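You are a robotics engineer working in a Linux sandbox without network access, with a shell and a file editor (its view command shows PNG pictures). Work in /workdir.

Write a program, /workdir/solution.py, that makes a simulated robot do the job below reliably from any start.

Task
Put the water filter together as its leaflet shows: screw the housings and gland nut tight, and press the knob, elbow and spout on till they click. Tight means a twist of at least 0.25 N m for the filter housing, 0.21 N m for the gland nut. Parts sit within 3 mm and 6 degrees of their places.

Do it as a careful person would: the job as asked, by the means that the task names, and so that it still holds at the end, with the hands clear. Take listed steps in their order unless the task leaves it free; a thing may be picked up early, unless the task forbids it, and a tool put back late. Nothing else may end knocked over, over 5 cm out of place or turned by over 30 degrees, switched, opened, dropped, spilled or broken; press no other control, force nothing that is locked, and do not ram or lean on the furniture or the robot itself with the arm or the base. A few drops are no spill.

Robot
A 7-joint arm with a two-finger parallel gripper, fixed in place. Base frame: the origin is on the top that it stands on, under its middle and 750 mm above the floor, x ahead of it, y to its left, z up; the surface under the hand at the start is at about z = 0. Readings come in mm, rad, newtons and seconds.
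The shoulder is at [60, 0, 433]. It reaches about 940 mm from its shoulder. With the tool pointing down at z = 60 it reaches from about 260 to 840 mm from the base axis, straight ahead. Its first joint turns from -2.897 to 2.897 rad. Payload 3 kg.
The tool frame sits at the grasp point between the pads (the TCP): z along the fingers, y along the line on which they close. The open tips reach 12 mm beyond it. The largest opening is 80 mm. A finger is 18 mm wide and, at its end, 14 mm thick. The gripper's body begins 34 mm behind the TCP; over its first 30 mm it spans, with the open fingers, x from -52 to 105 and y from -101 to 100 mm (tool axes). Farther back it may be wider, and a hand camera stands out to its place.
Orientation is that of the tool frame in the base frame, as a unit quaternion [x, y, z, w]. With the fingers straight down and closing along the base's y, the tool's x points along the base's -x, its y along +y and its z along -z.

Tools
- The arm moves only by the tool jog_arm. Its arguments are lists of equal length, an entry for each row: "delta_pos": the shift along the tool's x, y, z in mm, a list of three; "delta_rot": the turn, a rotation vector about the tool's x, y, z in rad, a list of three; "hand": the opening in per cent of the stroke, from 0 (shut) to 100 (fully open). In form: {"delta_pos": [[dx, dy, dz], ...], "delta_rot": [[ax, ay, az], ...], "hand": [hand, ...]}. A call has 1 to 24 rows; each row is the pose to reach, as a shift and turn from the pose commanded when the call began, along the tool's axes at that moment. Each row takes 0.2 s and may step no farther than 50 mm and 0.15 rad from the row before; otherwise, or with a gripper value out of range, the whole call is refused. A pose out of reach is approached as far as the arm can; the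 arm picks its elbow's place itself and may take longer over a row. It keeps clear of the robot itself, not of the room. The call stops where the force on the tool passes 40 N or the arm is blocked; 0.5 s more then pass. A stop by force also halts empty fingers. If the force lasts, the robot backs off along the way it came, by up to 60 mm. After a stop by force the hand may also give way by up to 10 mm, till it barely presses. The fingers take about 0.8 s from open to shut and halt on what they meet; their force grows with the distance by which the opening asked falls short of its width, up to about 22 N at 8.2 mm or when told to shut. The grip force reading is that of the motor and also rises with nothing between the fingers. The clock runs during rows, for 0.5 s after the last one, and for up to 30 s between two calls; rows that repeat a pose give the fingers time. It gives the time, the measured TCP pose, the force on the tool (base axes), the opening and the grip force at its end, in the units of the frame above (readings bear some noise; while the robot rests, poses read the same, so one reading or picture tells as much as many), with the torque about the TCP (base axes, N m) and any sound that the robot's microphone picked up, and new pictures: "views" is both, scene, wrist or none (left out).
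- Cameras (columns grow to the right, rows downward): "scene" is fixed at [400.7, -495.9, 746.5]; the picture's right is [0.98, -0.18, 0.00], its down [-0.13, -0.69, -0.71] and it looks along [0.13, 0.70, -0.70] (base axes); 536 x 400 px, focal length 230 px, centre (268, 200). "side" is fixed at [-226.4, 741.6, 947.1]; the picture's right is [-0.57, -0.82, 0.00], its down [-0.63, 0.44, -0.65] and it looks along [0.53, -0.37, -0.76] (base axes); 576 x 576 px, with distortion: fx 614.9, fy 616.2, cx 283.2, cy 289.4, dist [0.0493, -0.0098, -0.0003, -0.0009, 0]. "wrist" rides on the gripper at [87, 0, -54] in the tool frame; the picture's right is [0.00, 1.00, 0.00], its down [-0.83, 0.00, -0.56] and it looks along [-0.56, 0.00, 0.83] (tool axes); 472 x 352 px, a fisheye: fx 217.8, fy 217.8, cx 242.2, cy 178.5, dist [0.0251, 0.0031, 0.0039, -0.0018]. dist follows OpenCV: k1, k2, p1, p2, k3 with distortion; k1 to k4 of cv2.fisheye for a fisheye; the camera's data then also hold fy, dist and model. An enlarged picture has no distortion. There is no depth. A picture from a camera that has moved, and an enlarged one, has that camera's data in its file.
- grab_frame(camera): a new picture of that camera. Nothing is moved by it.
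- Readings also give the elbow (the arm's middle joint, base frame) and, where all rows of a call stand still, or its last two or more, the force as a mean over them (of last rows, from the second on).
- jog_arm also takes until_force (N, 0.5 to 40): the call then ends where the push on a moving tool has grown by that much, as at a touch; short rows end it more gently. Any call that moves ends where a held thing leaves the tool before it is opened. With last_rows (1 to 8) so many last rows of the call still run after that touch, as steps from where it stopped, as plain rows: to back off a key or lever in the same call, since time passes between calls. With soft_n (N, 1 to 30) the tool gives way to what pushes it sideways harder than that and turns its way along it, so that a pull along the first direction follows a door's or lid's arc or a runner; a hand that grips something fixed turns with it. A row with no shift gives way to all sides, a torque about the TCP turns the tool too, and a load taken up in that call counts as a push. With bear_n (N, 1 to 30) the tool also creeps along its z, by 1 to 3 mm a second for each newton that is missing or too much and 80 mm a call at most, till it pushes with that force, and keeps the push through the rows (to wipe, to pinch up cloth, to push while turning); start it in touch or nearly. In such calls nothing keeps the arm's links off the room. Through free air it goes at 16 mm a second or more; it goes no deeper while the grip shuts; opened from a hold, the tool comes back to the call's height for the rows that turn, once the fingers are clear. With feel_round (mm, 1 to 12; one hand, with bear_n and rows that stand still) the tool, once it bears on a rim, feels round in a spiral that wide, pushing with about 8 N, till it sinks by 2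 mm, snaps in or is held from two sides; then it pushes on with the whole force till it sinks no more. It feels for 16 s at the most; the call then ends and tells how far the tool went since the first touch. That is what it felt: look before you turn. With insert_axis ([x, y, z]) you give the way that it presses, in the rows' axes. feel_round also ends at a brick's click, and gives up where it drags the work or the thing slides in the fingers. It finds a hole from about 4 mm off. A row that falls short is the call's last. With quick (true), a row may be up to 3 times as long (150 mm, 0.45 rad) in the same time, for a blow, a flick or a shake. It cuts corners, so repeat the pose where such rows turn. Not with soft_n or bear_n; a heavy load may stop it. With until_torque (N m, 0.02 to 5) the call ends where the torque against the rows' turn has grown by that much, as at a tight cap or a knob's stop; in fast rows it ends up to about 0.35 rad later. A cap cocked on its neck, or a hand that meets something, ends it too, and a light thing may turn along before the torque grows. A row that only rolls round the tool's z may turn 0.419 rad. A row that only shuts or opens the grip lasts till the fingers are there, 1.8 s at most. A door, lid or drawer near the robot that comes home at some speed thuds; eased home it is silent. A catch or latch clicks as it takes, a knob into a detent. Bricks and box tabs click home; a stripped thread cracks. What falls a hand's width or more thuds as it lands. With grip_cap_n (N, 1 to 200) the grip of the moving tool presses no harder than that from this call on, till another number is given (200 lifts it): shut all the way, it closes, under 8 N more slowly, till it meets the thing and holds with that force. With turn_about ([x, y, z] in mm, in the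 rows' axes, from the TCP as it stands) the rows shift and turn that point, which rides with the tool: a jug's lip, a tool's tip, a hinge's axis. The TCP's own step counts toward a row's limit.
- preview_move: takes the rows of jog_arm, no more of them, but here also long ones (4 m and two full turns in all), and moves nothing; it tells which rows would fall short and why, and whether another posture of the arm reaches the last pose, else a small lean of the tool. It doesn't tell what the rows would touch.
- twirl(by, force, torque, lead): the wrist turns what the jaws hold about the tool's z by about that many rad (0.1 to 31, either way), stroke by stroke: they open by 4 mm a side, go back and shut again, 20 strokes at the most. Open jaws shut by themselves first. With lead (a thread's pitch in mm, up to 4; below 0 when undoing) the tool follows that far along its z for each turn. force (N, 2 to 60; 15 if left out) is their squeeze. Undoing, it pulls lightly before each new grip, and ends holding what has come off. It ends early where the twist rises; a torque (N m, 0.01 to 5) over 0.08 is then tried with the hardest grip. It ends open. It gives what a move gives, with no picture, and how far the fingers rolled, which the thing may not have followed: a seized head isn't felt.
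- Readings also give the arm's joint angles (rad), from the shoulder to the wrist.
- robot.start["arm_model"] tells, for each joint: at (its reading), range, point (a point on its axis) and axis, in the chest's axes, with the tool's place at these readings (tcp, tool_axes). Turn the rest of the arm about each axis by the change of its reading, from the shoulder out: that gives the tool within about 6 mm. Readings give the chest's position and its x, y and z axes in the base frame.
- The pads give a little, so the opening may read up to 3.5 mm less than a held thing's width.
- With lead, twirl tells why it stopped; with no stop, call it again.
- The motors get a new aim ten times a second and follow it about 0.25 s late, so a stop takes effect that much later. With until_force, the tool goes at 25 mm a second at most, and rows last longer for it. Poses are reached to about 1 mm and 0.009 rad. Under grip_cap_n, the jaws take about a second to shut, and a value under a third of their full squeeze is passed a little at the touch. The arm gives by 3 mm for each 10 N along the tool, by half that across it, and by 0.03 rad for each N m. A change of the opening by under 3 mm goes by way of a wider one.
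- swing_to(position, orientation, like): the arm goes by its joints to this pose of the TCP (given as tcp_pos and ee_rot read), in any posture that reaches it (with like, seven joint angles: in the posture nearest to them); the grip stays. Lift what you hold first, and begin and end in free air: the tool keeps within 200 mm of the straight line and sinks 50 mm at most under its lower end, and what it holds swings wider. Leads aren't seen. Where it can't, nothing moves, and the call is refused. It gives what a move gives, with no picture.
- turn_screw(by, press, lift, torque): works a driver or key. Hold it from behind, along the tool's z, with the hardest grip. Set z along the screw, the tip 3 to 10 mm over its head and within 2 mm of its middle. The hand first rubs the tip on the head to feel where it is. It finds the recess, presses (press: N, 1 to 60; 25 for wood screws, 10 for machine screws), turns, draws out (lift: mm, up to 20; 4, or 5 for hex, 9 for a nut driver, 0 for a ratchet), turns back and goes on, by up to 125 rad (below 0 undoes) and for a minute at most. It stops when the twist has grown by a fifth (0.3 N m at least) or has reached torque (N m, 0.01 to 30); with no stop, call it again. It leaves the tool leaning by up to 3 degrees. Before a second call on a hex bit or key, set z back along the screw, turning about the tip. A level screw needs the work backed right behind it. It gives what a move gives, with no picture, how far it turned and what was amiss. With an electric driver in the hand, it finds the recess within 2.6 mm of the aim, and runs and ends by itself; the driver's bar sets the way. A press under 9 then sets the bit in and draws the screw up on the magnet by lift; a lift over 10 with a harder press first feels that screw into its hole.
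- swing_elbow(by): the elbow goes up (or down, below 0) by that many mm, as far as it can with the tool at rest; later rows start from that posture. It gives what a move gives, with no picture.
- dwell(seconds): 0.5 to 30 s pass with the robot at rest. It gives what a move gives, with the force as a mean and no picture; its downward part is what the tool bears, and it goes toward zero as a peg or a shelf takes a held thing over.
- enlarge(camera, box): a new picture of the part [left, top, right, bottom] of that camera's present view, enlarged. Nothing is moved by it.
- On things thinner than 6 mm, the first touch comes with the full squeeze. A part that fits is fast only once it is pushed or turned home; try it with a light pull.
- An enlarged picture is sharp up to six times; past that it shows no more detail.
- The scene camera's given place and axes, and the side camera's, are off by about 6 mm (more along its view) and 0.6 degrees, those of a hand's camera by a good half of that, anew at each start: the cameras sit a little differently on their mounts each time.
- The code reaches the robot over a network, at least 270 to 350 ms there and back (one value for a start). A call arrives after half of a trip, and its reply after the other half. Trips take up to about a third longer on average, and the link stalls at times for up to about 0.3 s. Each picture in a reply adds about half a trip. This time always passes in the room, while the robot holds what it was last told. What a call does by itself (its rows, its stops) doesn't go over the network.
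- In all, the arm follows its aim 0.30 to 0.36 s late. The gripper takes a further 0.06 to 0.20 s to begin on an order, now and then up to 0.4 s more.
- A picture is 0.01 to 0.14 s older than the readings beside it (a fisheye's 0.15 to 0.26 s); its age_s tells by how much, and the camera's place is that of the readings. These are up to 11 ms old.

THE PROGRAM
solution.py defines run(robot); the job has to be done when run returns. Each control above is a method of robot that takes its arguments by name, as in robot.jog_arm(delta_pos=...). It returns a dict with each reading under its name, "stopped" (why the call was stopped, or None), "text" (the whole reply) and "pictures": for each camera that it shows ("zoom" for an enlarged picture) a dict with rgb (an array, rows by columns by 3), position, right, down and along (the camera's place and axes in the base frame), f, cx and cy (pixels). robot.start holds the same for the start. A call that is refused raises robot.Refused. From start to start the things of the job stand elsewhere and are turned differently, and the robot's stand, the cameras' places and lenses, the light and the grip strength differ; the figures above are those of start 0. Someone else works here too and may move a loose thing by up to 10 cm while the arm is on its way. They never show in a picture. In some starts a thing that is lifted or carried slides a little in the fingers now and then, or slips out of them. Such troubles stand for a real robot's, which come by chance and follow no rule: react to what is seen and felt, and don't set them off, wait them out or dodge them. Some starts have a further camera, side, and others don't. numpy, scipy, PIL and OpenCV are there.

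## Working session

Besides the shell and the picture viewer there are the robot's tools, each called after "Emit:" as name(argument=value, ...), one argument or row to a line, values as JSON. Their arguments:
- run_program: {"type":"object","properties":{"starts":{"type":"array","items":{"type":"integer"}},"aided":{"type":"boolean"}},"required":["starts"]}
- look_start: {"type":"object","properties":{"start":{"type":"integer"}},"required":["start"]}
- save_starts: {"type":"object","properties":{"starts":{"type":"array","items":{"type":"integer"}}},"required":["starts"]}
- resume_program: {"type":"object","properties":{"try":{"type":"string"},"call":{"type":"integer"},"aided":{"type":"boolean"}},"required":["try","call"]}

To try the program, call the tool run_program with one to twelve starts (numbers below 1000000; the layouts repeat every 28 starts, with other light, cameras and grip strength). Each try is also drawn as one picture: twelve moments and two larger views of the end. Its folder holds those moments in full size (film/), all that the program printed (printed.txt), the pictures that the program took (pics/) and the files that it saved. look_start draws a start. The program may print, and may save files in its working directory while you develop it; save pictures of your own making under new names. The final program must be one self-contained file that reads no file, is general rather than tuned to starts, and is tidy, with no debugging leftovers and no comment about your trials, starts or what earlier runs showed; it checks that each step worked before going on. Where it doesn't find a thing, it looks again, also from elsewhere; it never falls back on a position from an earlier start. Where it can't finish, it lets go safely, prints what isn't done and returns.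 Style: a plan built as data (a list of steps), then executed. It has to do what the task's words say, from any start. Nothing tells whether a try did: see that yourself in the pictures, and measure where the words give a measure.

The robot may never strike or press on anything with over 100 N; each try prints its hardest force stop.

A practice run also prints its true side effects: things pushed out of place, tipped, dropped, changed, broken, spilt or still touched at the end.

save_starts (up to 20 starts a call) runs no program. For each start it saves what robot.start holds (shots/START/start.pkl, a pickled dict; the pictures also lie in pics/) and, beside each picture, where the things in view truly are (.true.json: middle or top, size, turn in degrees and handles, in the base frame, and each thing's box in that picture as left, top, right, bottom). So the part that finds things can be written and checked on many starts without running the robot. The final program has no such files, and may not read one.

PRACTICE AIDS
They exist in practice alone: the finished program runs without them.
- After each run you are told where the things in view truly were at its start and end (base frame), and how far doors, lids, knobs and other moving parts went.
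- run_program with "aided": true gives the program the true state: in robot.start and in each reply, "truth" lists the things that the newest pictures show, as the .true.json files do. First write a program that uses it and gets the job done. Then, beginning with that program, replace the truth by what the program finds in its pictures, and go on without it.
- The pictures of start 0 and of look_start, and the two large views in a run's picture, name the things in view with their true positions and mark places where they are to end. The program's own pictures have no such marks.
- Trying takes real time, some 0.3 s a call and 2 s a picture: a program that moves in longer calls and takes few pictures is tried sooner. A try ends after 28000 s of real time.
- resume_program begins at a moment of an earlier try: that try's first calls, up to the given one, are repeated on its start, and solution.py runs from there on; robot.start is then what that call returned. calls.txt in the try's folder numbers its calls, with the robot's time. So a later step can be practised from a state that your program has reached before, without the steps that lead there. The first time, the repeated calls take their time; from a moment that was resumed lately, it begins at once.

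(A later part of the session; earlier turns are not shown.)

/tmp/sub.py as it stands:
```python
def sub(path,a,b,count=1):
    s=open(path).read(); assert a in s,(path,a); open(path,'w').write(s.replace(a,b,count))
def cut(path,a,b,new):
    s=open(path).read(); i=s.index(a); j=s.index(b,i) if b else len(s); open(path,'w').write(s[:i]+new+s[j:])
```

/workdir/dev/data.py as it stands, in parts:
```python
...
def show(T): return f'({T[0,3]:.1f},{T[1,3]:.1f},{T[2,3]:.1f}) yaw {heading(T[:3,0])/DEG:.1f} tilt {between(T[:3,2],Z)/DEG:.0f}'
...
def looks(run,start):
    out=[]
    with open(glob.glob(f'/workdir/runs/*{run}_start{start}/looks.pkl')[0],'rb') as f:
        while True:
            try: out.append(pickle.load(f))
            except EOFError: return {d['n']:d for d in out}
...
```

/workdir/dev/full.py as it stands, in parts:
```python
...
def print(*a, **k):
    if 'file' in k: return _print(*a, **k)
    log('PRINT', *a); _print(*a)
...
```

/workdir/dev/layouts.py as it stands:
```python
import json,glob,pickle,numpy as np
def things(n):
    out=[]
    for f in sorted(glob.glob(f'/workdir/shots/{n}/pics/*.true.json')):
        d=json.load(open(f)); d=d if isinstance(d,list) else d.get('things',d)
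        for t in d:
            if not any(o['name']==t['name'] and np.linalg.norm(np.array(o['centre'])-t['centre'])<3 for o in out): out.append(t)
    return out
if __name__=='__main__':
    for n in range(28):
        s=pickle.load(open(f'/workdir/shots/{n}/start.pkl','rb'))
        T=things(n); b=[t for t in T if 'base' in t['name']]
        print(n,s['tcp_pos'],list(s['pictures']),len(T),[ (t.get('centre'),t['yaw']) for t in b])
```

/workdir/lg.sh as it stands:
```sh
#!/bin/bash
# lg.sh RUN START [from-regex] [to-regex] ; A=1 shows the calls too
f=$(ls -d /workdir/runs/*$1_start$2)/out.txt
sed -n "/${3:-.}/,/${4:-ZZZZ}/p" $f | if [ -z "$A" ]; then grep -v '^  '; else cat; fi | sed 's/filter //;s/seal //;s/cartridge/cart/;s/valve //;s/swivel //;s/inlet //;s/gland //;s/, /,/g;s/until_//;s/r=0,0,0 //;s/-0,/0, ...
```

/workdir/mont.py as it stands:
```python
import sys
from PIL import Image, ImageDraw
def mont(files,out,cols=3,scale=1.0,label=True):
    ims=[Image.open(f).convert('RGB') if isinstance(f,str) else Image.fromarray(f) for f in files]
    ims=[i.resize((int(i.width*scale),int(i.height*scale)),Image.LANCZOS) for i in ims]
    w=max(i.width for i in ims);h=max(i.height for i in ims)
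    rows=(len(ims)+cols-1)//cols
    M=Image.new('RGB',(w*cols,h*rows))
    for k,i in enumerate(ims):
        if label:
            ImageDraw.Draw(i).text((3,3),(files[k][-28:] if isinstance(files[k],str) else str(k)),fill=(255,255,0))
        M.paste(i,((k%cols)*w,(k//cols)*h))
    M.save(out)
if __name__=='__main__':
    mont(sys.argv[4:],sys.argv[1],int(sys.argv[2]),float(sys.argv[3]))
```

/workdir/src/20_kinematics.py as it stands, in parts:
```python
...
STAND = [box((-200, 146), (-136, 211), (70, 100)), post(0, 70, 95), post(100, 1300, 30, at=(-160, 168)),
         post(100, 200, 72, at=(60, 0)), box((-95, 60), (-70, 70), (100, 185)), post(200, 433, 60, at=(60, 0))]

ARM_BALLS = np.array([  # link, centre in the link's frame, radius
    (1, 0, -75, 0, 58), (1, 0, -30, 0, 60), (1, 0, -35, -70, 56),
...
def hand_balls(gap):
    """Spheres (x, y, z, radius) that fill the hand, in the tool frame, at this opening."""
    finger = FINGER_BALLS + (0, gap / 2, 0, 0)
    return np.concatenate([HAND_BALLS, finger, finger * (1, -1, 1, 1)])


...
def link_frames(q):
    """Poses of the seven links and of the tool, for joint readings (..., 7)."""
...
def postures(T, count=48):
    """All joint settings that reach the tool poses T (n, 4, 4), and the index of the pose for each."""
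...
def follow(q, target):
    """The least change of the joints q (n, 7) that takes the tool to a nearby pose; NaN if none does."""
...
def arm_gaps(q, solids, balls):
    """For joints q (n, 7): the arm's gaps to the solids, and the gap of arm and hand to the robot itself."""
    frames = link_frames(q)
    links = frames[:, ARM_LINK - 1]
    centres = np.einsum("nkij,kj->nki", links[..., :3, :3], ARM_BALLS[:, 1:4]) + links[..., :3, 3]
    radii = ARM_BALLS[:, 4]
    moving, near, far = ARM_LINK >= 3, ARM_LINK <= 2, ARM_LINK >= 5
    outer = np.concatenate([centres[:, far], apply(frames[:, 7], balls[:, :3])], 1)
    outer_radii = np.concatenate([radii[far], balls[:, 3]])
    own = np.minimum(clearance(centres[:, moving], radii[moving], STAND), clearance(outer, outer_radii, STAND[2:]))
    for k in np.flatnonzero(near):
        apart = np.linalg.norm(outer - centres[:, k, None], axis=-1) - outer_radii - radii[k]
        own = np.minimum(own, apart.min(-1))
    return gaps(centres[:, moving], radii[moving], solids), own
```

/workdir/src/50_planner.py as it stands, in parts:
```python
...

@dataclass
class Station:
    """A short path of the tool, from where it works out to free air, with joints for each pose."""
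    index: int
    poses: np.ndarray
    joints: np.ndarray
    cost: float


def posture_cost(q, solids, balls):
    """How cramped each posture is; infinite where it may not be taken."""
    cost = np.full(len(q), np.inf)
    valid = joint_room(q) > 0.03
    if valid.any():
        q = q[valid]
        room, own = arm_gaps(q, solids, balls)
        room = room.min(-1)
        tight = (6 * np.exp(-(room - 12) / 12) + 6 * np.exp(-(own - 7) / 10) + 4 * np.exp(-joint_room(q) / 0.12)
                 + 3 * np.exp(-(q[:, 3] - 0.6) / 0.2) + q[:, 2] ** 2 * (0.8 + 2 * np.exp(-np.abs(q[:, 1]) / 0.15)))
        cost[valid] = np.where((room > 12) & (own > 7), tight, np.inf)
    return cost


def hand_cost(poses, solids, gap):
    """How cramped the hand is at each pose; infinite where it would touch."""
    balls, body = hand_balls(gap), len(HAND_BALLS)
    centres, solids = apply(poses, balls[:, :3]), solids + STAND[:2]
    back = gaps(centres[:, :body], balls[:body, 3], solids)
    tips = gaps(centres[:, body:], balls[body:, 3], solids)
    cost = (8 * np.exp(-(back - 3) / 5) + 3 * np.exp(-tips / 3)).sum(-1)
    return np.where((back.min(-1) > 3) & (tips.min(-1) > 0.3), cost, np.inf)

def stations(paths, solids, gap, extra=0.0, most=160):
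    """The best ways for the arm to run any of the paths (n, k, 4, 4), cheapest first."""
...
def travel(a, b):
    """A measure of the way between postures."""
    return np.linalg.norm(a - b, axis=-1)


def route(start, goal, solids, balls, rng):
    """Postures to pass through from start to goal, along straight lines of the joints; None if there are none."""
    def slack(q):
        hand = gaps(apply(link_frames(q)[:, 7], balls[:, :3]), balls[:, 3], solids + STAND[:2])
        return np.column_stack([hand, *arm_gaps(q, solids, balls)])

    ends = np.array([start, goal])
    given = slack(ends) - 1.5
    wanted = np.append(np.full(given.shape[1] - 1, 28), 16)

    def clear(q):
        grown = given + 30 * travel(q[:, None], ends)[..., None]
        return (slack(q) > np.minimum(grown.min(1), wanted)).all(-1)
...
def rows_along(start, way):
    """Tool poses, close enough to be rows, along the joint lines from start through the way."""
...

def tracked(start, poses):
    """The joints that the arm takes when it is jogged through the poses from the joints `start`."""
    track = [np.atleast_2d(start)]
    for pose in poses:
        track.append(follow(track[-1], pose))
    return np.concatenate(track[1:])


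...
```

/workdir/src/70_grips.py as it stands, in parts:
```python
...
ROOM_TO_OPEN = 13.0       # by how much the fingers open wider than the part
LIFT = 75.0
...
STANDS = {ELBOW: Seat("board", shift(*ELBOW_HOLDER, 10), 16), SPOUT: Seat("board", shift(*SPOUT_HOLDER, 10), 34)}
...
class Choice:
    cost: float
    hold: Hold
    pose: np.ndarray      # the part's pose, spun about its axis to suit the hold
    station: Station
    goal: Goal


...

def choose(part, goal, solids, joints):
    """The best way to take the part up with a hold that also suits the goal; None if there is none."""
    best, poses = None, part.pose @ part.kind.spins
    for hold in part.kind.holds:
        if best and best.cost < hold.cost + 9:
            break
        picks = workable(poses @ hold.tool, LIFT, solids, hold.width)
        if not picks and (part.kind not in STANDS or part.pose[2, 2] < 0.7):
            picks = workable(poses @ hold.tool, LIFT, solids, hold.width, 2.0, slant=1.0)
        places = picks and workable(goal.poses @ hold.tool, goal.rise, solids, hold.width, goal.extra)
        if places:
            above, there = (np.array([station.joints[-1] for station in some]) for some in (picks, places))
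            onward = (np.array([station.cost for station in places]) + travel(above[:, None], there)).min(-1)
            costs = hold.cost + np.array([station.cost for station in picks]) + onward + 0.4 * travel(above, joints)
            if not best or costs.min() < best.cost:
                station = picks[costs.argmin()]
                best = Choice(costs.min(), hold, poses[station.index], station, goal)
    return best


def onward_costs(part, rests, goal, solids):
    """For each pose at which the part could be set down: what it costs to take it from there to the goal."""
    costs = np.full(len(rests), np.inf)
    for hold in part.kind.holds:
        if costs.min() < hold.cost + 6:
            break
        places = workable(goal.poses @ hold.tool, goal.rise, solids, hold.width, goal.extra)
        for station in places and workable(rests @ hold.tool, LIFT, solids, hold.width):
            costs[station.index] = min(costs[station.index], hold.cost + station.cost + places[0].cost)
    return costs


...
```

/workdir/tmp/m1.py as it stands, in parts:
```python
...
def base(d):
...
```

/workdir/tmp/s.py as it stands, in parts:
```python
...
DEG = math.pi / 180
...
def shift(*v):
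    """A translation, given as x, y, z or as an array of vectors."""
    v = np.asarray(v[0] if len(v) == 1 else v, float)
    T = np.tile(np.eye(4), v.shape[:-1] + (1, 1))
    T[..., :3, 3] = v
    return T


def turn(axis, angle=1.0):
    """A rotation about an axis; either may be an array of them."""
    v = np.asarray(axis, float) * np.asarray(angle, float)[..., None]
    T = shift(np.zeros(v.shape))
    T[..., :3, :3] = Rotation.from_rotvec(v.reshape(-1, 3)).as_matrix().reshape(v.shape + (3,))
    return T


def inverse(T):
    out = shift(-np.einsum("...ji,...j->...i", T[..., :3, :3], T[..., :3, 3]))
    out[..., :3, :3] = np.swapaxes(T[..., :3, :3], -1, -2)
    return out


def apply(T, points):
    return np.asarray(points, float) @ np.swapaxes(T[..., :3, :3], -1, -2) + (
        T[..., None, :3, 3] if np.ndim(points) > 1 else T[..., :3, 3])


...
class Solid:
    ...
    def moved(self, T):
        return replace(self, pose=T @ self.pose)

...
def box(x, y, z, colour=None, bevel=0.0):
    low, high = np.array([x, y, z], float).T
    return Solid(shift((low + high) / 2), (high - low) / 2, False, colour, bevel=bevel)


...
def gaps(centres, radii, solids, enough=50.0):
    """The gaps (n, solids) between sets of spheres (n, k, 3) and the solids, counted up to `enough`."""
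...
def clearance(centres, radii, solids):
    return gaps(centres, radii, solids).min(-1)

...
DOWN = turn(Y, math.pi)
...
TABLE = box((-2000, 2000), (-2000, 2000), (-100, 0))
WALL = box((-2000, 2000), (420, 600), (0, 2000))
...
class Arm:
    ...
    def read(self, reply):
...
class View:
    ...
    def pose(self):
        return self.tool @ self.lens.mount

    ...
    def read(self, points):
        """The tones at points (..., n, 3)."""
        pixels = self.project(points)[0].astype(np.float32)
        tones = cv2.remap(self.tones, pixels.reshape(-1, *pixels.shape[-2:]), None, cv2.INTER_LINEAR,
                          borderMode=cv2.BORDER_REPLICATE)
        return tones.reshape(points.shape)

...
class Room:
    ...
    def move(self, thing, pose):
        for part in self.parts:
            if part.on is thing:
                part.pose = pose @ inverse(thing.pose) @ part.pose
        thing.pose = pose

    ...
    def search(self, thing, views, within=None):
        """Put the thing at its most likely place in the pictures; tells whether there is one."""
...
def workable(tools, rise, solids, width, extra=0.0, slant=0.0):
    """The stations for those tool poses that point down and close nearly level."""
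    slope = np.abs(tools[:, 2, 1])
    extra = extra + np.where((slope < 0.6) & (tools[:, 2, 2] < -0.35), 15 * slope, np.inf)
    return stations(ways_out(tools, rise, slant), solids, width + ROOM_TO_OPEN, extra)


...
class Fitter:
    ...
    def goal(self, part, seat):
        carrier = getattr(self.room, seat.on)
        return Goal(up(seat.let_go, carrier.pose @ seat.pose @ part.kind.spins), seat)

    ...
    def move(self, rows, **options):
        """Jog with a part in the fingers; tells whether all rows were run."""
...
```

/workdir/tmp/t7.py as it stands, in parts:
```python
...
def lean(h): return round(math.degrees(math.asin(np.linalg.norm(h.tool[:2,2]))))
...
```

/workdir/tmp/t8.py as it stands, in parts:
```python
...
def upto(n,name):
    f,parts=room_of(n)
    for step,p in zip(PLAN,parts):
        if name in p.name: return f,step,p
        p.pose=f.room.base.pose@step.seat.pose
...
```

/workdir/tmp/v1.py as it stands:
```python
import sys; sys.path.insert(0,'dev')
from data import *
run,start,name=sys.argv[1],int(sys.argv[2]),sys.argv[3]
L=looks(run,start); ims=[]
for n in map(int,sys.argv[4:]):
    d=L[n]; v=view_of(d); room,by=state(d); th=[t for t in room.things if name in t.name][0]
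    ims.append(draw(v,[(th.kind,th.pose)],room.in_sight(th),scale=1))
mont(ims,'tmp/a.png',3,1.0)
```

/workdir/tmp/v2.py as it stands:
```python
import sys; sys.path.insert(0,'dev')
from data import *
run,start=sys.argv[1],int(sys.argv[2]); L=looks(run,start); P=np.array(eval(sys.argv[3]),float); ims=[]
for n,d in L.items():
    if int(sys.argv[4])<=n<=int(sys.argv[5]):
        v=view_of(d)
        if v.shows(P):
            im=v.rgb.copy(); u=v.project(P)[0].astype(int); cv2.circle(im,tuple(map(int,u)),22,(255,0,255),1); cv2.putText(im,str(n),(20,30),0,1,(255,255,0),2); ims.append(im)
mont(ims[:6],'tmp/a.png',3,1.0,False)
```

View /workdir/tmp/b.png

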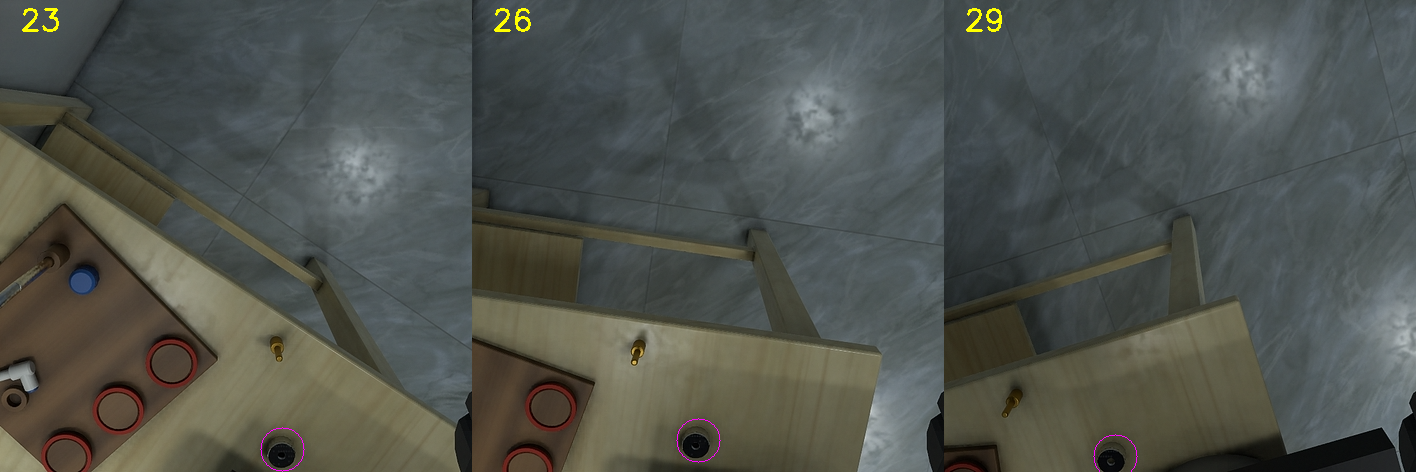

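View /workdir/tmp/a.png

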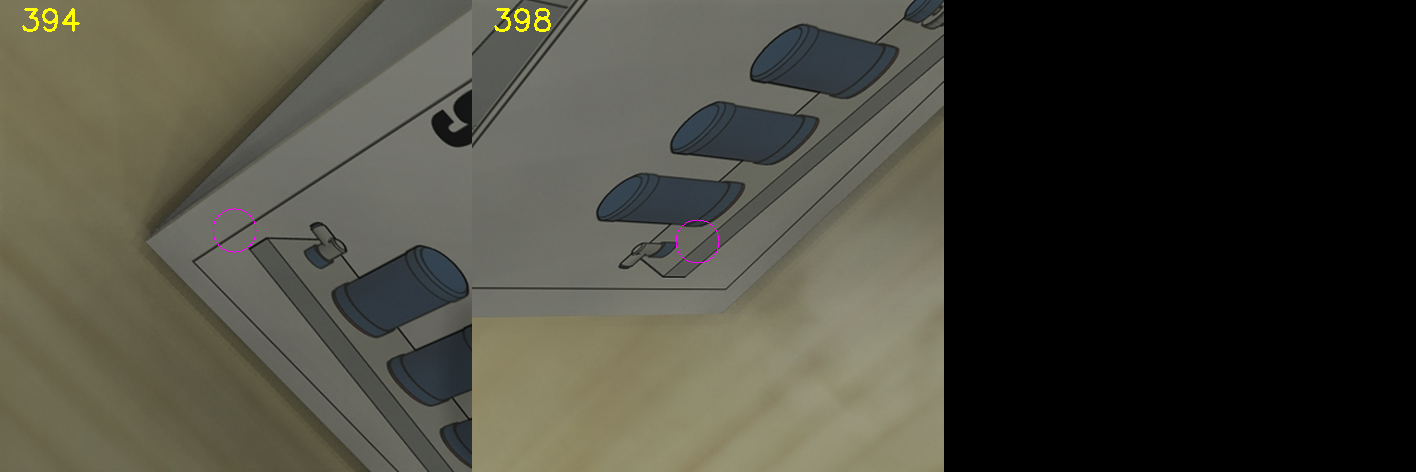

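```bash
cd /workdir && cat > tmp/dist.py <<'E'
import re,glob,sys,numpy as np
for f in sorted(sum((glob.glob(f'runs/{r}_*/out.txt') for r in sys.argv[1:]),[])):
    for l in open(f):
        if l.startswith('SIGHT'):
            m=re.search(r'before err (\[.*?\]) tilt (\d+)',l)
            if m and (np.linalg.norm(eval(m[1]))>2.5 or 'foot moved [0. 0. 0.]' not in l) and 'spout' not in l and not ('knob' in l and 'start16' in f): print(f[5:17],l.split(' base moved')[0][6:].replace('foot moved','').replace(', ',','))
        elif l.startswith('MOVED'):
            a,b=map(lambda s:np.array(eval(s)),re.findall(r'(\[[^\]]*,[^\]]*\])',l))
            if np.linalg.norm(a-b)>12 and not ('start24' in f and '031' in f) and b[2]<a[2]+5 and abs(a[2]-b[2])<15: print(f[5:17],l.strip().replace(', ',','))
        elif 'left the tool' in l: print(f[5:17],l[:60],'LEFT')
E
python3 tmp/dist.py 029 031 | cut -c1-180
```

```text
029_start12/ #64 seal ring 1  [-0.1  0.4 -0.9] turned [-0.  -1.8  0. ] err [0.1,-0.3,0.1] tilt 0 (before err [0.3,0.1,-0.8] tilt 0)
029_start12/ #82 seal ring 2  [-0.6  0.1 -0.8] turned [-0.  -0.8 -0. ] err [-1.1,0.6,-0.0] tilt 0 (before err [-0.7,0.2,-0.8] tilt 0)
029_start12/ #100 seal ring 3  [-0.5 -0.  -0.7] turned [-0.  -0.4 -0. ] err [0.1,0.0,-0.1] tilt 1 (before err [0.4,-0.3,-0.8] tilt 1)
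029_start12/ #117 white cartridge  [ 0.2 -0.  -1.4] turned [ 0.  -0.4  0. ] err [-0.4,-1.2,0.8] tilt 0 (before err [-0.4,-0.7,-0.6] tilt 0)
029_start12/ #135 black cartridge  [ 1.4  0.2 -0.8] turned [ 0.  0. -0.] err [0.5,-0.4,1.3] tilt 0 (before err [0.3,0.9,0.5] tilt 0)
029_start12/ #154 orange cartridge  [ 1.3 -0.4  4.7] turned [-0.  -0.9  0. ] err [0.3,-0.9,2.5] tilt 0 (before err [0.6,1.1,7.2] tilt 0)
029_start12/ #173 filter housing 1  [ 0.9  0.1 -1. ] turned [-0. -0. -0.] err [-0.3,-0.0,1.6] tilt 0 (before err [-0.7,-0.5,0.4] tilt 0)
029_start12/ #363 valve spindle  [-1.7  0.   0.3] turned [ 0.  -0.5 -0. ] err [-1.3,-1.1,-0.8] tilt 3 (before err [0.0,-0.4,-0.5] tilt 3)
029_start12/ #412 gland nut  [ 0.1 -0.  -0.6] turned [ 0.   0.1 -0. ] err [0.0,-0.3,0.1] tilt 0 (before err [-0.1,-0.4,-0.5] tilt 0)
029_start12/ #538 valve knob  [ 1.2 -0.5 -1.4] turned [-0.   2.8  0. ] err [-0.2,-0.2,1.0] tilt 0 (before err [0.5,-0.8,-0.4] tilt 0)
029_start12/ #569 inlet elbow  [-0.2  0.1 -1.4] turned [ 0.1  2.6 -0.1] err [-0.6,-0.8,-0.1] tilt 90 (before err [-0.6,-0.6,-0.6] tilt 90)
029_start12/ #586 inlet elbow  [-0.2  0.9  0.9] turned [ 0.   1.3 -0. ] err [-1.5,-0.1,1.0] tilt 0 (before err [-0.3,0.8,1.5] tilt 0)
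029_start12/ #604 inlet elbow  [-3.1 -0.4 -0.7] turned [ 0.  -4.7 -0. ] err [-0.5,0.3,1.1] tilt 5 (before err [-0.1,1.0,-0.2] tilt 5)
029_start27/ #62 seal ring 1  [-0.3  0.3 -0.5] turned [-0.  -0.4  0. ] err [-0.2,-0.5,-0.5] tilt 0 (before err [-0.4,-0.0,-1.0] tilt 0)
029_start27/ #82 seal ring 2  [ 0.6  0.5 -0.8] turned [-0.  -1.5  0. ] err [0.6,-0.1,-0.4] tilt 0 (before err [-0.1,0.5,-1.2] tilt 0)
029_start27/ #99 seal ring 3  [ 0.4  0.5 -1.1] turned [-0.  -1.9 -0. ] err [0.1,-0.6,-0.3] tilt 1 (before err [-0.3,-0.0,-1.4] tilt 1)
029_start27/ #117 white cartridge  [ 0.3  0.6 -1.3] turned [-0.2 -0.1 -0. ] err [0.5,0.2,1.2] tilt 0 (before err [-0.1,0.5,-0.1] tilt 0)
029_start27/ #136 black cartridge  [ 0.6  0.2 -0.4] turned [-0.   0.1 -0. ] err [-0.7,-0.6,0.6] tilt 0 (before err [-0.2,-0.3,0.2] tilt 0)
029_start27/ #155 orange cartridge  [ 0.2 -0.1 -0.3] turned [0.1 0.2 0. ] err [-0.1,0.1,0.4] tilt 0 (before err [-0.1,0.1,0.1] tilt 0)
029_start27/ #174 filter housing 1  [ 0.7  0.6 -1.7] turned [-0.1  0.1 -0. ] err [1.3,-0.3,1.5] tilt 0 (before err [0.8,-0.0,-0.3] tilt 0)
029_start27/ #229 filter housing 2  [ 0.8  0.  -1.6] turned [0.2 0.1 0. ] err [1.0,0.5,1.3] tilt 0 (before err [0.7,0.5,-0.5] tilt 0)
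029_start27/ #287 filter housing 3  [ 0.9  0.1 -1.9] turned [ 0.1 -0.1  0. ] err [1.2,-0.1,2.0] tilt 0 (before err [0.7,0.0,-0.1] tilt 0)
029_start27/ #348 valve spindle  [-3.1  0.3  0.3] turned [-0.  -3.1 -0. ] err [-0.7,-1.2,-0.9] tilt 0 (before err [-0.2,0.7,-0.6] tilt 0)
029_start27/ #375 gland nut  [-0.4 -0.1  0.4] turned [ 0.  -0.4  0. ] err [-0.2,0.4,-0.1] tilt 0 (before err [-0.4,0.1,0.3] tilt 0)
029_start27/ #451 valve knob  [ 0.1  0.3 -0.1] turned [0.  2.3 0. ] err [0.6,-0.2,-0.6] tilt 0 (before err [0.4,0.1,-0.7] tilt 0)
029_start27/ #490 inlet elbow  [-1.8  0.9 -0.3] turned [ 0.1 -2.5  0. ] err [-1.3,-0.7,-0.4] tilt 93 (before err [0.5,-0.9,-1.8] tilt 93)
029_start27/ #508 inlet elbow  [-0.4  0.5  1.1] turned [ 0.1 -0.2 -0.1] err [-0.3,-1.2,1.0] tilt 0 (before err [-0.3,-0.1,1.5] tilt 0)
029_start27/ #525 inlet elbow  [-1.  -0.2  0.2] turned [-0.1 -0.8  0. ] err [-0.5,-1.0,-0.5] tilt 0 (before err [-1.0,-0.9,0.2] tilt 0)
029_start27/ #551 inlet elbow  [-1.3  0.4 -0.2] turned [-0.2 -0.9 -0.1] err [0.6,0.5,0.5] tilt 2 (before err [1.0,1.2,-0.1] tilt 2)
029_start3/o #61 seal ring 1  [-1.1  0.2 -0. ] turned [ 0.  -1.7  0. ] err [-1.0,0.0,-0.9] tilt 0 (before err [-0.2,-0.6,-0.6] tilt 0)
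029_start9/o #61 seal ring 1  [ 0.  -0.7 -0.1] turned [ 0.  -0.3 -0. ] err [-1.1,-0.1,-0.2] tilt 1 (before err [-0.5,0.3,-0.3] tilt 1)
029_start9/o #79 seal ring 2  [-0.3 -0.5 -0.4] turned [-0.  -0.4 -0. ] err [-0.3,0.0,-0.2] tilt 1 (before err [-0.1,0.6,-0.6] tilt 1)
029_start9/o #97 seal ring 3  [ 1.  -0.8 -1.2] turned [ 0.1  2.6 -0. ] err [-0.0,1.6,-0.9] tilt 3 (before err [0.0,0.4,-2.1] tilt 3)
029_start9/o #115 white cartridge  [-0.4 -0.5 -2. ] turned [-0.1 -0.7 -0. ] err [0.3,0.5,1.7] tilt 0 (before err [0.4,-0.1,-0.3] tilt 0)
029_start9/o #133 black cartridge  [-0.1  0.3 -1. ] turned [-0.2 -0.1  0. ] err [0.4,-0.2,1.4] tilt 0 (before err [0.6,-0.2,0.4] tilt 0)
029_start9/o #152 orange cartridge  [-0.  -0.2 -1.6] turned [ 0.  -0.5  0. ] err [0.9,-1.2,1.5] tilt 0 (before err [0.6,-0.9,-0.1] tilt 0)
029_start9/o #170 filter housing 1  [ 1.2  0.1 -1.9] turned [-0.5 -0.1 -0.1] err [-0.9,0.5,2.0] tilt 1 (before err [-0.2,-0.1,-0.2] tilt 1)
029_start9/o #225 filter housing 1  [ 1.2 -0.6 -0.1] turned [-0.1  0.3 -0. ] err [2.6,-19.2,-4.0] tilt 26 (before err [3.5,-20.0,-4.4] tilt 26)
029_start9/o MOVED #229 seal ring [270.0,27.0,59.0] -> [273.0,21.0,49.0] tilt 8 tcp [262. 167. 179.]
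029_start9/o #232 filter housing 1  [ 4.1 -0.3  1. ] turned [0.  1.9 0. ] err [0.2,-18.0,-1.7] tilt 26 (before err [0.8,-20.1,-1.7] tilt 26)
029_start9/o MOVED #235 seal ring [265.0,133.0,113.0] -> [266.0,125.0,101.0] tilt 21 tcp [264. 163. 232.]
029_start9/o MOVED #235 seal ring [270.0,58.0,79.0] -> [270.0,48.0,72.0] tilt 21 tcp [264. 163. 232.]
029_start9/o #239 filter housing 1  [0. 0. 0.] turned [0. 0. 0.] err [-0.3,-18.9,1.7] tilt 24 (before err [-0.3,-18.9,1.7] tilt 24)
029_start9/o MOVED #242 seal ring [277.0,53.0,77.0] -> [276.0,39.0,67.0] tilt 18 tcp [267. 163. 222.]
029_start9/o MOVED #242 orange cartridge [280.0,31.0,129.0] -> [277.0,22.0,121.0] tilt 18 tcp [267. 163. 222.]
031_start0/o #121 white cartridge  [ 0.8 -0.3 -2.4] turned [-0.  -0.9  0. ] err [-1.6,-0.3,2.3] tilt 0 (before err [-0.2,0.0,-0.1] tilt 0)
031_start0/o #382 valve spindle  [-2.5 -0.4  0.7] turned [ 0.  -1.3  0. ] err [-2.8,-1.2,-0.9] tilt 0 (before err [-0.9,-0.5,-0.1] tilt 0)
031_start12/ #84 seal ring 2  [-0.6  0.6  3.8] turned [-0.  -5.8  0. ] err [-0.2,-0.1,-0.5] tilt 3 (before err [0.5,-0.0,3.3] tilt 3)
031_start12/ #367 valve spindle  [-3.4  0.1  1.4] turned [-0.  -1.6 -0. ] err [-2.7,-1.5,-1.9] tilt 0 (before err [-0.3,-0.1,-0.5] tilt 0)
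031_start12/ #545 valve knob  [ 2.2 -0.4 -0.9] turned [-0.  3.  0.] err [-0.5,0.7,0.3] tilt 0 (before err [0.4,-0.8,-0.6] tilt 0)
031_start16/ #398 valve spindle  [-3.4  0.1  1.7] turned [ 0.  -1.5  0. ] err [-1.3,-3.5,-1.6] tilt 0 (before err [-0.2,-0.9,0.1] tilt 0)
031_start16/ #428 gland nut  [0. 0. 0.] turned [0. 0. 0.] err [0.1,-1.0,2.8] tilt 0 (before err [0.1,-1.0,2.8] tilt 0)
031_start24/ #128 white cartridge  [ 1.1  0.  -2.7] turned [ 0.1 -1.  -0. ] err [-1.3,2.6,2.7] tilt 0 (before err [-0.2,1.0,-0.0] tilt 0)
031_start3/o #186 black cartridge  [1.1 0.6 6.9] turned [-0.   0.4  0. ] err [-0.3,0.4,0.1] tilt 0 (before err [0.6,0.4,7.0] tilt 0)
031_start3/o #409 valve spindle  [-2.6 -0.6  2. ] turned [ 0.1 -0.9  0. ] err [-3.6,-1.1,-2.2] tilt 0 (before err [-1.3,-0.9,-0.2] tilt 0)
031_start3/o #550 valve knob  [ 2.2 -0.2 -1.5] turned [-0.   2.6 -0. ] err [0.2,0.2,0.4] tilt 0 (before err [-1.3,-0.6,-1.1] tilt 0)
031_start3/o   #653 jog_a n=11 d=86.5,244.9,14.5 r=-0.168,0.002,0.495 h=0 LEFT
031_start4/o #122 white cartridge  [ 3.   0.6 -0.2] turned [ 0.1  2.2 -0. ] err [-0.5,-1.4,-0.3] tilt 0 (before err [0.2,-0.1,-0.5] tilt 0)
031_start4/o #141 white cartridge  [ 0.3  1.1 -2.5] turned [ 0.  -1.1  0. ] err [1.6,-0.3,2.2] tilt 0 (before err [0.2,0.5,-0.3] tilt 0)
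031_start4/o #302 filter housing 2  [-3.5  2.2 13.3] turned [-0.5 -0.1 -0.1] err [0.9,-0.5,1.9] tilt 1 (before err [-0.3,0.7,15.7] tilt 1)
031_start9/o #119 white cartridge  [ 0.1 -0.9 -2.6] turned [ 0.  -1.2 -0. ] err [-0.7,2.2,2.4] tilt 0 (before err [-0.0,1.0,-0.2] tilt 0)
```

```bash
cd /workdir
ls shots/1/pics; python3 - <<'E'
import sys; sys.path.insert(0,'dev')
from data import *
for t in things(1): print(t['name'],t['centre'],t['yaw'],end='; ')
E
python3 mont.py tmp/a.png 2 1.3 shots/1/pics/*scene.png shots/1/pics/*wrist.png
```

```text
000_scene.json
000_scene.png
000_scene.true.json
000_side.json
000_side.png
000_side.true.json
000_wrist.json
000_wrist.png
000_wrist.true.json
seal ring [540.0, 170.0, 20.0] 0.0; white cartridge [220.0, 76.0, 43.0] -10.0; seal ring [620.0, 170.0, 20.0] 0.0; black cartridge [107.0, 340.0, 43.0] -126.0; seal ring [700.0, 170.0, 20.0] 0.0; orange cartridge [377.0, 315.0, 43.0] -53.0; valve spindle [570.0, 75.0, 22.0] -100.0; filter housing [-133.0, 342.0, 60.0] 51.0; filter housing [252.0, 341.0, 60.0] 157.0; filter housing [46.0, 450.0, 60.0] -91.0; gland nut [630.0, 469.0, 7.0] 119.0; valve knob [648.0, 417.0, 10.0] -173.0; swivel spout [662.0, 335.0, 86.0] -90.0; inlet elbow [750.0, 148.0, 11.0] 102.0; filter base [290.0, 215.0, 32.0] 0.0; filter parts board [620.0, 252.0, 22.0] 0.0; 
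```

View /workdir/tmp/a.png

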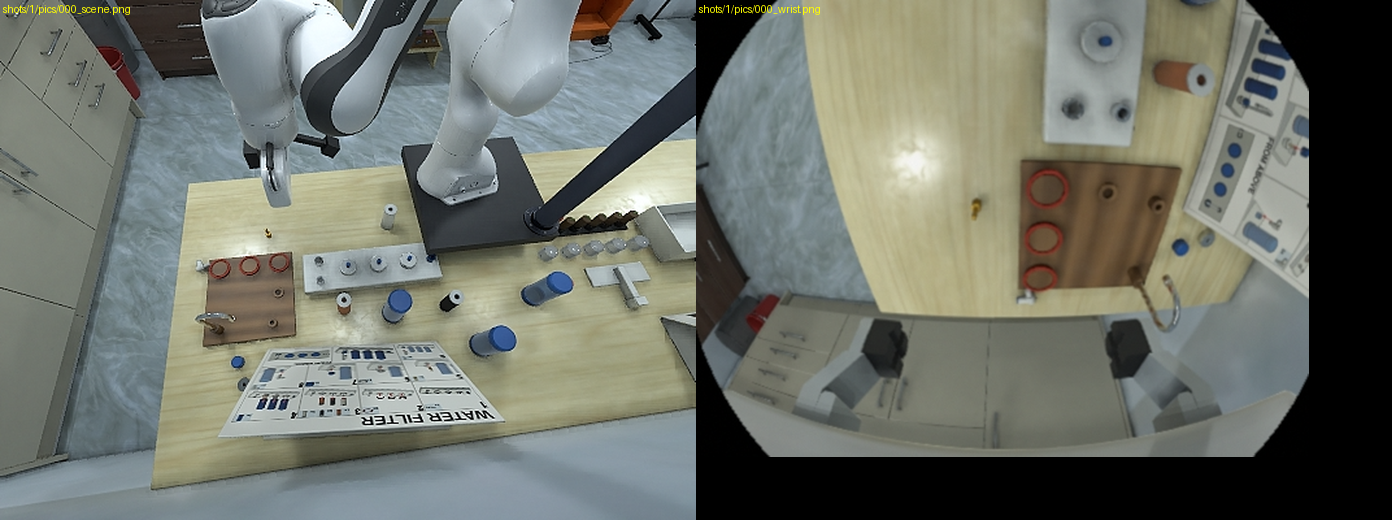

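```bash
cd /workdir && cat > tmp/t13.py <<'E'
import sys; sys.path.insert(0,'/workdir/tmp'); sys.path.insert(0,'/workdir/dev')
from t8 import *
f,step,p=upto(1,'elbow'); room=f.room
L=looks('025',1) if False else None
print(show(room.leaflet.pose))
for q in room.parts[:12]: q.on=room.base
b0=room.base.pose
for th in (0,-8,-16,-24):
  for dx,dy in ((0,0),(0,20),(0,38),(20,0),(38,0),(27,27),(27,-27)):
    room.move(room.base,shift(dx,dy,0)@b0@turn(Z,th*DEG)); wall=WALL.moved(b0)
    solids=[TABLE,wall]+room.solids(p); goal=f.goal(p,step.seat); out=[]
    for h in p.kind.holds:
        pl=workable(goal.poses@h.tool,goal.rise,solids,h.width)
        if pl: out.append(f'{lean(h)}w{h.width}:{pl[0].cost:.0f}')
    print(th,dx,dy,goal.poses[0,:2,3].round(),out)
E
python3 tmp/t13.py
```

```text
(290.0,495.0,0.0) yaw 0.0 tilt 0
0 0 0 [128. 215.] []
0 0 20 [128. 235.] []
0 0 38 [128. 253.] []
0 20 0 [148. 215.] []
0 38 0 [166. 215.] []
0 27 27 [155. 242.] []
0 27 -27 [155. 188.] []
-8 0 0 [130. 238.] []
-8 0 20 [130. 258.] []
-8 0 38 [130. 276.] []
-8 20 0 [150. 238.] []
-8 38 0 [168. 238.] []
-8 27 27 [157. 265.] []
-8 27 -27 [157. 211.] []
-16 0 0 [134. 260.] []
-16 0 20 [134. 280.] []
-16 0 38 [134. 298.] []
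-16 20 0 [154. 260.] []
-16 38 0 [172. 260.] []
-16 27 27 [161. 287.] []
-16 27 -27 [161. 233.] []
-24 0 0 [142. 281.] []
-24 0 20 [142. 301.] ['25w16:9', '35w16:5']
-24 0 38 [142. 319.] ['25w16:4', '35w16:2']
-24 20 0 [162. 281.] []
-24 38 0 [180. 281.] []
-24 27 27 [169. 308.] ['25w16:5', '35w16:2']
-24 27 -27 [169. 254.] []
```

```bash
cd /workdir && for r in 029 031; do A=1 W=150 ./lg.sh $r 12 'STEP gland' 'GRIP' | grep -v "^  #.*jog" | head -9; done; grep -h "^CONF.*False\|^SRCH.*False" runs/029_*/out.txt runs/031_*/out.txt | grep -v "spout\|knob" | cut -c1-150
```

```text
STEP nut #369 t947 cpu 36
  #370 swing  > t951 p 474.8,133.6,210.5 F -0.8,0.1,0.8 M 0.03,-0.03,0.03 g 20.3  
  #371 swing  > t953 p 410.8,-146.1,178.8 F 0.1,0.2,0 M -0.02,0.02,-0.01 g 20.3  
  #374 swing  > t958 p 459,-26.5,245.3 F 0.4,0.4,-0.3 M 0,0.02,0 g 20.3  
  #375 swing  > t960 p 338.3,-54.4,186.5 F -0.9,-0.5,-0.6 M 0,-0.01,0 g 20.3  
SRCH #377 nut True s0.87 (339.8,-116.2,-0.0 y0 t0.0) err [-0.2,-0.2,-0.0] tilt 0 views 2 cpu 0.2
PREP nut at (339.8,-116.2,-0.0 y0 t0.0) err [-0.2,-0.2,-0.0] tilt 0 cost 9 lean 0 w30.6 to base cpu 0
  #379 swing  > t966 p 450,-233.1,154.4 F -0.7,0,-0.4 M 0,0.01,-0.01 g 43.2  
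  #380 swing  > t968 p 339.9,-115.8,90.1 F 0.7,-0.6,-1.1 M -0.03,-0.02,0.02 g 43.2  
STEP nut #374 t931 cpu 39
  #375 swing  > t934 p 207.8,223.9,133.2 F 0.1,1,-0.5 M -0.01,0.02,0.01 g 20.2 q 0.08,0.29,0.49,2.88,-1.62,0.08,-1.48  
  #376 swing  > t936 p 365.7,155.1,218.7 F -1.5,0.1,-0.4 M 0.02,-0.01,0.02 g 20.2 q 0.07,-0.12,0.26,2.94,-1.05,0.11,-1.83  
  #377 swing  > t938 p 411.8,-146.2,179 F 0,0.5,-1.2 M 0.01,0.05,0.01 g 20.2 q -0.03,0.2,-0.26,2.57,-0.4,0.71,-1.64  
  #380 swing  > t943 p 459.4,-26.9,246 F 0,0.8,-0.2 M 0.01,-0.06,0 g 20.2 q 0.25,-0.01,-0.17,2.64,-0.84,0.76,-0.27  
  #381 swing  > t945 p 337.5,-54.2,186.3 F 0.5,-0.3,-0.2 M 0.02,0.01,-0.01 g 20.2 q 0.22,0.02,-0.18,2.84,-0.82,0.8,0.06  
SRCH #383 nut True s0.86 (339.9,-116.0,-0.0 y-0 t0.0) err [-0.1,-0.0,-0.0] tilt 0 views 2 cpu 0.1
PREP nut at (339.9,-116.0,-0.0 y-0 t0.0) err [-0.1,-0.0,-0.0] tilt 0 cost 9 lean 0 w30.6 to base cpu 0
  #385 swing  > t951 p 424.9,-308.1,169.8 F 1.1,-0.6,-0.7 M 0,-0.05,0.02 g 43.3 q -0.22,0.39,-0.57,2.45,-1.42,0.03,-0.19  
CONF #390 gland nut False s0.01 moved 0.0 (340.1,-116.4,-0.0 y100 t0.0) err [-52.9, 3.6, -0.0] tilt 0
CONF #74 seal ring 2 False s0.00 moved 0.0 (92.3,-162.2,18.0 y-80 t0.0) err [-0.7, -0.2, 0.0] tilt 0
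CONF #92 seal ring 2 False s0.00 moved 0.0 (92.2,-162.0,18.0 y-80 t0.0) err [-0.8, 0.0, -0.0] tilt 0
CONF #110 seal ring 2 False s0.00 moved 0.0 (92.1,-161.6,18.0 y-80 t0.0) err [-0.9, 0.4, -0.0] tilt 0
CONF #128 seal ring 2 False s0.00 moved 0.0 (92.4,-161.5,18.0 y-80 t0.0) err [-0.6, 0.5, -0.0] tilt 0
CONF #146 seal ring 2 False s0.00 moved 0.0 (92.3,-161.9,18.0 y-80 t0.0) err [-0.7, 0.1, -0.0] tilt 0
CONF #163 seal ring 2 False s0.00 moved 0.0 (92.3,-161.7,18.0 y-80 t0.0) err [-0.7, 0.3, -0.0] tilt 0
CONF #181 seal ring 2 False s0.00 moved 0.0 (92.2,-162.9,16.6 y-89 t0.4) err [-0.8, -0.9, -1.4] tilt 0
CONF #214 seal ring 2 False s0.00 moved 0.0 (92.4,-162.5,16.6 y-79 t0.4) err [-0.6, -0.5, -1.4] tilt 0
CONF #231 seal ring 2 False s0.00 moved 0.0 (92.1,-161.5,18.0 y-80 t0.0) err [-0.9, 0.5, 0.0] tilt 0
CONF #248 seal ring 2 False s0.00 moved 0.0 (92.3,-161.5,18.0 y-80 t0.0) err [-0.7, 0.5, -0.0] tilt 0
CONF #266 seal ring 2 False s0.00 moved 0.0 (92.1,-161.6,18.0 y-80 t0.0) err [-0.9, 0.4, -0.0] tilt 0
CONF #284 seal ring 2 False s0.00 moved 0.0 (92.2,-162.3,18.0 y-80 t0.0) err [-0.8, -0.3, -0.0] tilt 0
CONF #303 seal ring 2 False s0.00 moved 0.0 (92.4,-161.6,18.0 y-80 t0.0) err [-0.6, 0.4, -0.0] tilt 0
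SRCH #48 filter housing 3 False s0.00 None ? views 20 cpu 2.0
```

```bash
cd /workdir && cp -r src tmp/src_031 && cat > tmp/ed1.py <<'E'
import sys; sys.path.insert(0,'dev')
from sub import *
K='src/20_kinematics.py'
sub(K,'''    own = np.minimum(clearance(centres[:, moving], radii[moving], STAND), clearance(outer, outer_radii, STAND[2:]))
''','''    own = np.minimum(clearance(centres[:, moving], radii[moving], STAND),
                     clearance(outer, outer_radii, STAND[2:]) - KEEP_OFF)
''')
sub(K,'''ARM_BALLS = np.array([''','''KEEP_OFF = 25.0       # the room that the controller keeps between the hand and the robot's own column

ARM_BALLS = np.array([''')
P='src/50_planner.py'
s=open(P).read()
s=s[:s.index('def tracked(')]+'''@dataclass
class Carry:
    """Rows that take a held part from over one station to over another."""
    cost: float
    pick: Station
    rows: np.ndarray
    place: Station


def carrying(picks, place, solids, balls, rng):
    """The best carry to a place from any of the picks, which differ only in the arm's posture; None if there is none.
    A jogged arm chooses its own elbow, so each posture is followed along the rows."""
    way = route(picks[0].joints[-1], place.joints[-1], solids, balls, rng)
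    if way is None:
        return None
    rows, q = rows_along(picks[0].joints[-1], way), np.array([pick.joints[-1] for pick in picks])
    track = np.array([q := follow(q, pose) for pose in [*rows, *place.poses[::-1]]])
    cramp = posture_cost(track.reshape(-1, 7), solids, balls[::3]).reshape(len(track), -1)
    costs = (place.cost - posture_cost(place.joints, solids, balls[::3]).max() + cramp[len(rows):].max(0)
             + 0.5 * cramp[:len(rows)].max(0) + 0.05 * len(rows) + [pick.cost for pick in picks])
    return Carry(costs.min(), picks[costs.argmin()], rows, place) if np.isfinite(costs.min()) else None


def unlike(postures, costs, count):
    """The indices of the cheapest few postures that differ well from one another."""
    chosen, costs = [], np.array(costs, float)
    while len(chosen) < count and np.isfinite(costs).any():
        chosen.append(costs.argmin())
        costs[travel(postures, postures[chosen[-1]]) < 0.9] = np.inf
    return chosen
'''
open(P,'w').write(s)
sub(P,'''def route(start, goal, solids, balls, rng):
    """Postures to pass through from start to goal, along straight lines of the joints; None if there are none."""
    def slack(q):
        hand = gaps(apply(link_frames(q)[:, 7], balls[:, :3]), balls[:, 3], solids + STAND[:2])
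''','''def route(start, goal, solids, balls, rng):
    """Postures to pass through from start to goal, along straight lines of the joints; None if there are none."""
    def slack(q):
        hand = gaps(apply(link_frames(q)[:, 7], balls[:, :3]), balls[:, 3], solids + STAND[:2] + [LOW_CLUTTER], 150)
''')
sub(P,'''@dataclass
class Station:''','''LOW_CLUTTER = box((-2000, 2000), (-2000, 2000), (-500, 70))      # where unknown things may stand


@dataclass
class Station:''')
G='src/70_grips.py'
cut(G,'def choose(part','def onward_costs','''def loaded_hand(kind, grip, width):
    """Spheres that fill the hand and the part that it holds, in the tool frame."""
    return np.concatenate([hand_balls(width), np.column_stack([apply(inverse(grip), kind.balls[:, :3]), kind.balls[:, 3]])])


def choose(part, goal, solids, toll, rng):
    """The best way to take the part up and carry it to the goal; None if there is none.
    `toll` gives what it costs to get the empty hand to postures."""
    def tolled(picks):
        return sorted((replace(pick, cost=pick.cost + toll(pick.joints[-1])) for pick in picks), key=lambda pick: pick.cost)

    options, best, poses = [], None, part.pose @ part.kind.spins
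    for hold in part.kind.holds:
        if sum(option[0] < hold.cost + 9 for option in options) > 3:
            break
        picks = workable(poses @ hold.tool, LIFT, solids, hold.width)
        if not picks and (part.kind not in STANDS or part.pose[2, 2] < 0.7):
            picks = workable(poses @ hold.tool, LIFT, solids, hold.width, 2.0, slant=1.0)
        places = picks and workable(goal.poses @ hold.tool, goal.rise, solids, hold.width, goal.extra)
        pairs = [(pick, place) for pick in tolled(picks)[:80] for place in places[:80]]
        if pairs:
            ends = np.array([[pick.joints[-1], place.joints[-1]] for pick, place in pairs])
            costs = hold.cost + travel(ends[:, 0], ends[:, 1]) + [pick.cost + place.cost for pick, place in pairs]
            options += [(costs[k], hold, *pairs[k]) for k in unlike(ends.reshape(-1, 14), costs, 8)]
    for tried, (cost, hold, pick, place) in enumerate(sorted(options, key=lambda option: option[0])[:24]):
        if best and best.cost < cost + 2 + tried:
            break
        family = tolled(stations(pick.poses[None], solids, hold.width + ROOM_TO_OPEN))
        family = [pick] + [replace(other, index=pick.index) for other in family[::len(family) // 24 + 1]]
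        carry = carrying(family, place, solids, loaded_hand(part.kind, hold.tool, hold.width), rng)
        if carry and (not best or hold.cost + carry.cost < best.cost):
            best = Choice(hold.cost + carry.cost, hold, poses[pick.index], carry, goal)
    return best


''')
sub(G,'''    station: Station
    goal: Goal''','''    carry: Carry
    goal: Goal''')
E
cat dev/sub.py; python3 tmp/ed1.py
```

```text
def sub(path,a,b,count=1):
    s=open(path).read(); assert a in s,(path,a); open(path,'w').write(s.replace(a,b,count))
def cut(path,a,b,new):
    s=open(path).read(); i=s.index(a); j=s.index(b,i) if b else len(s); open(path,'w').write(s[:i]+new+s[j:])
```

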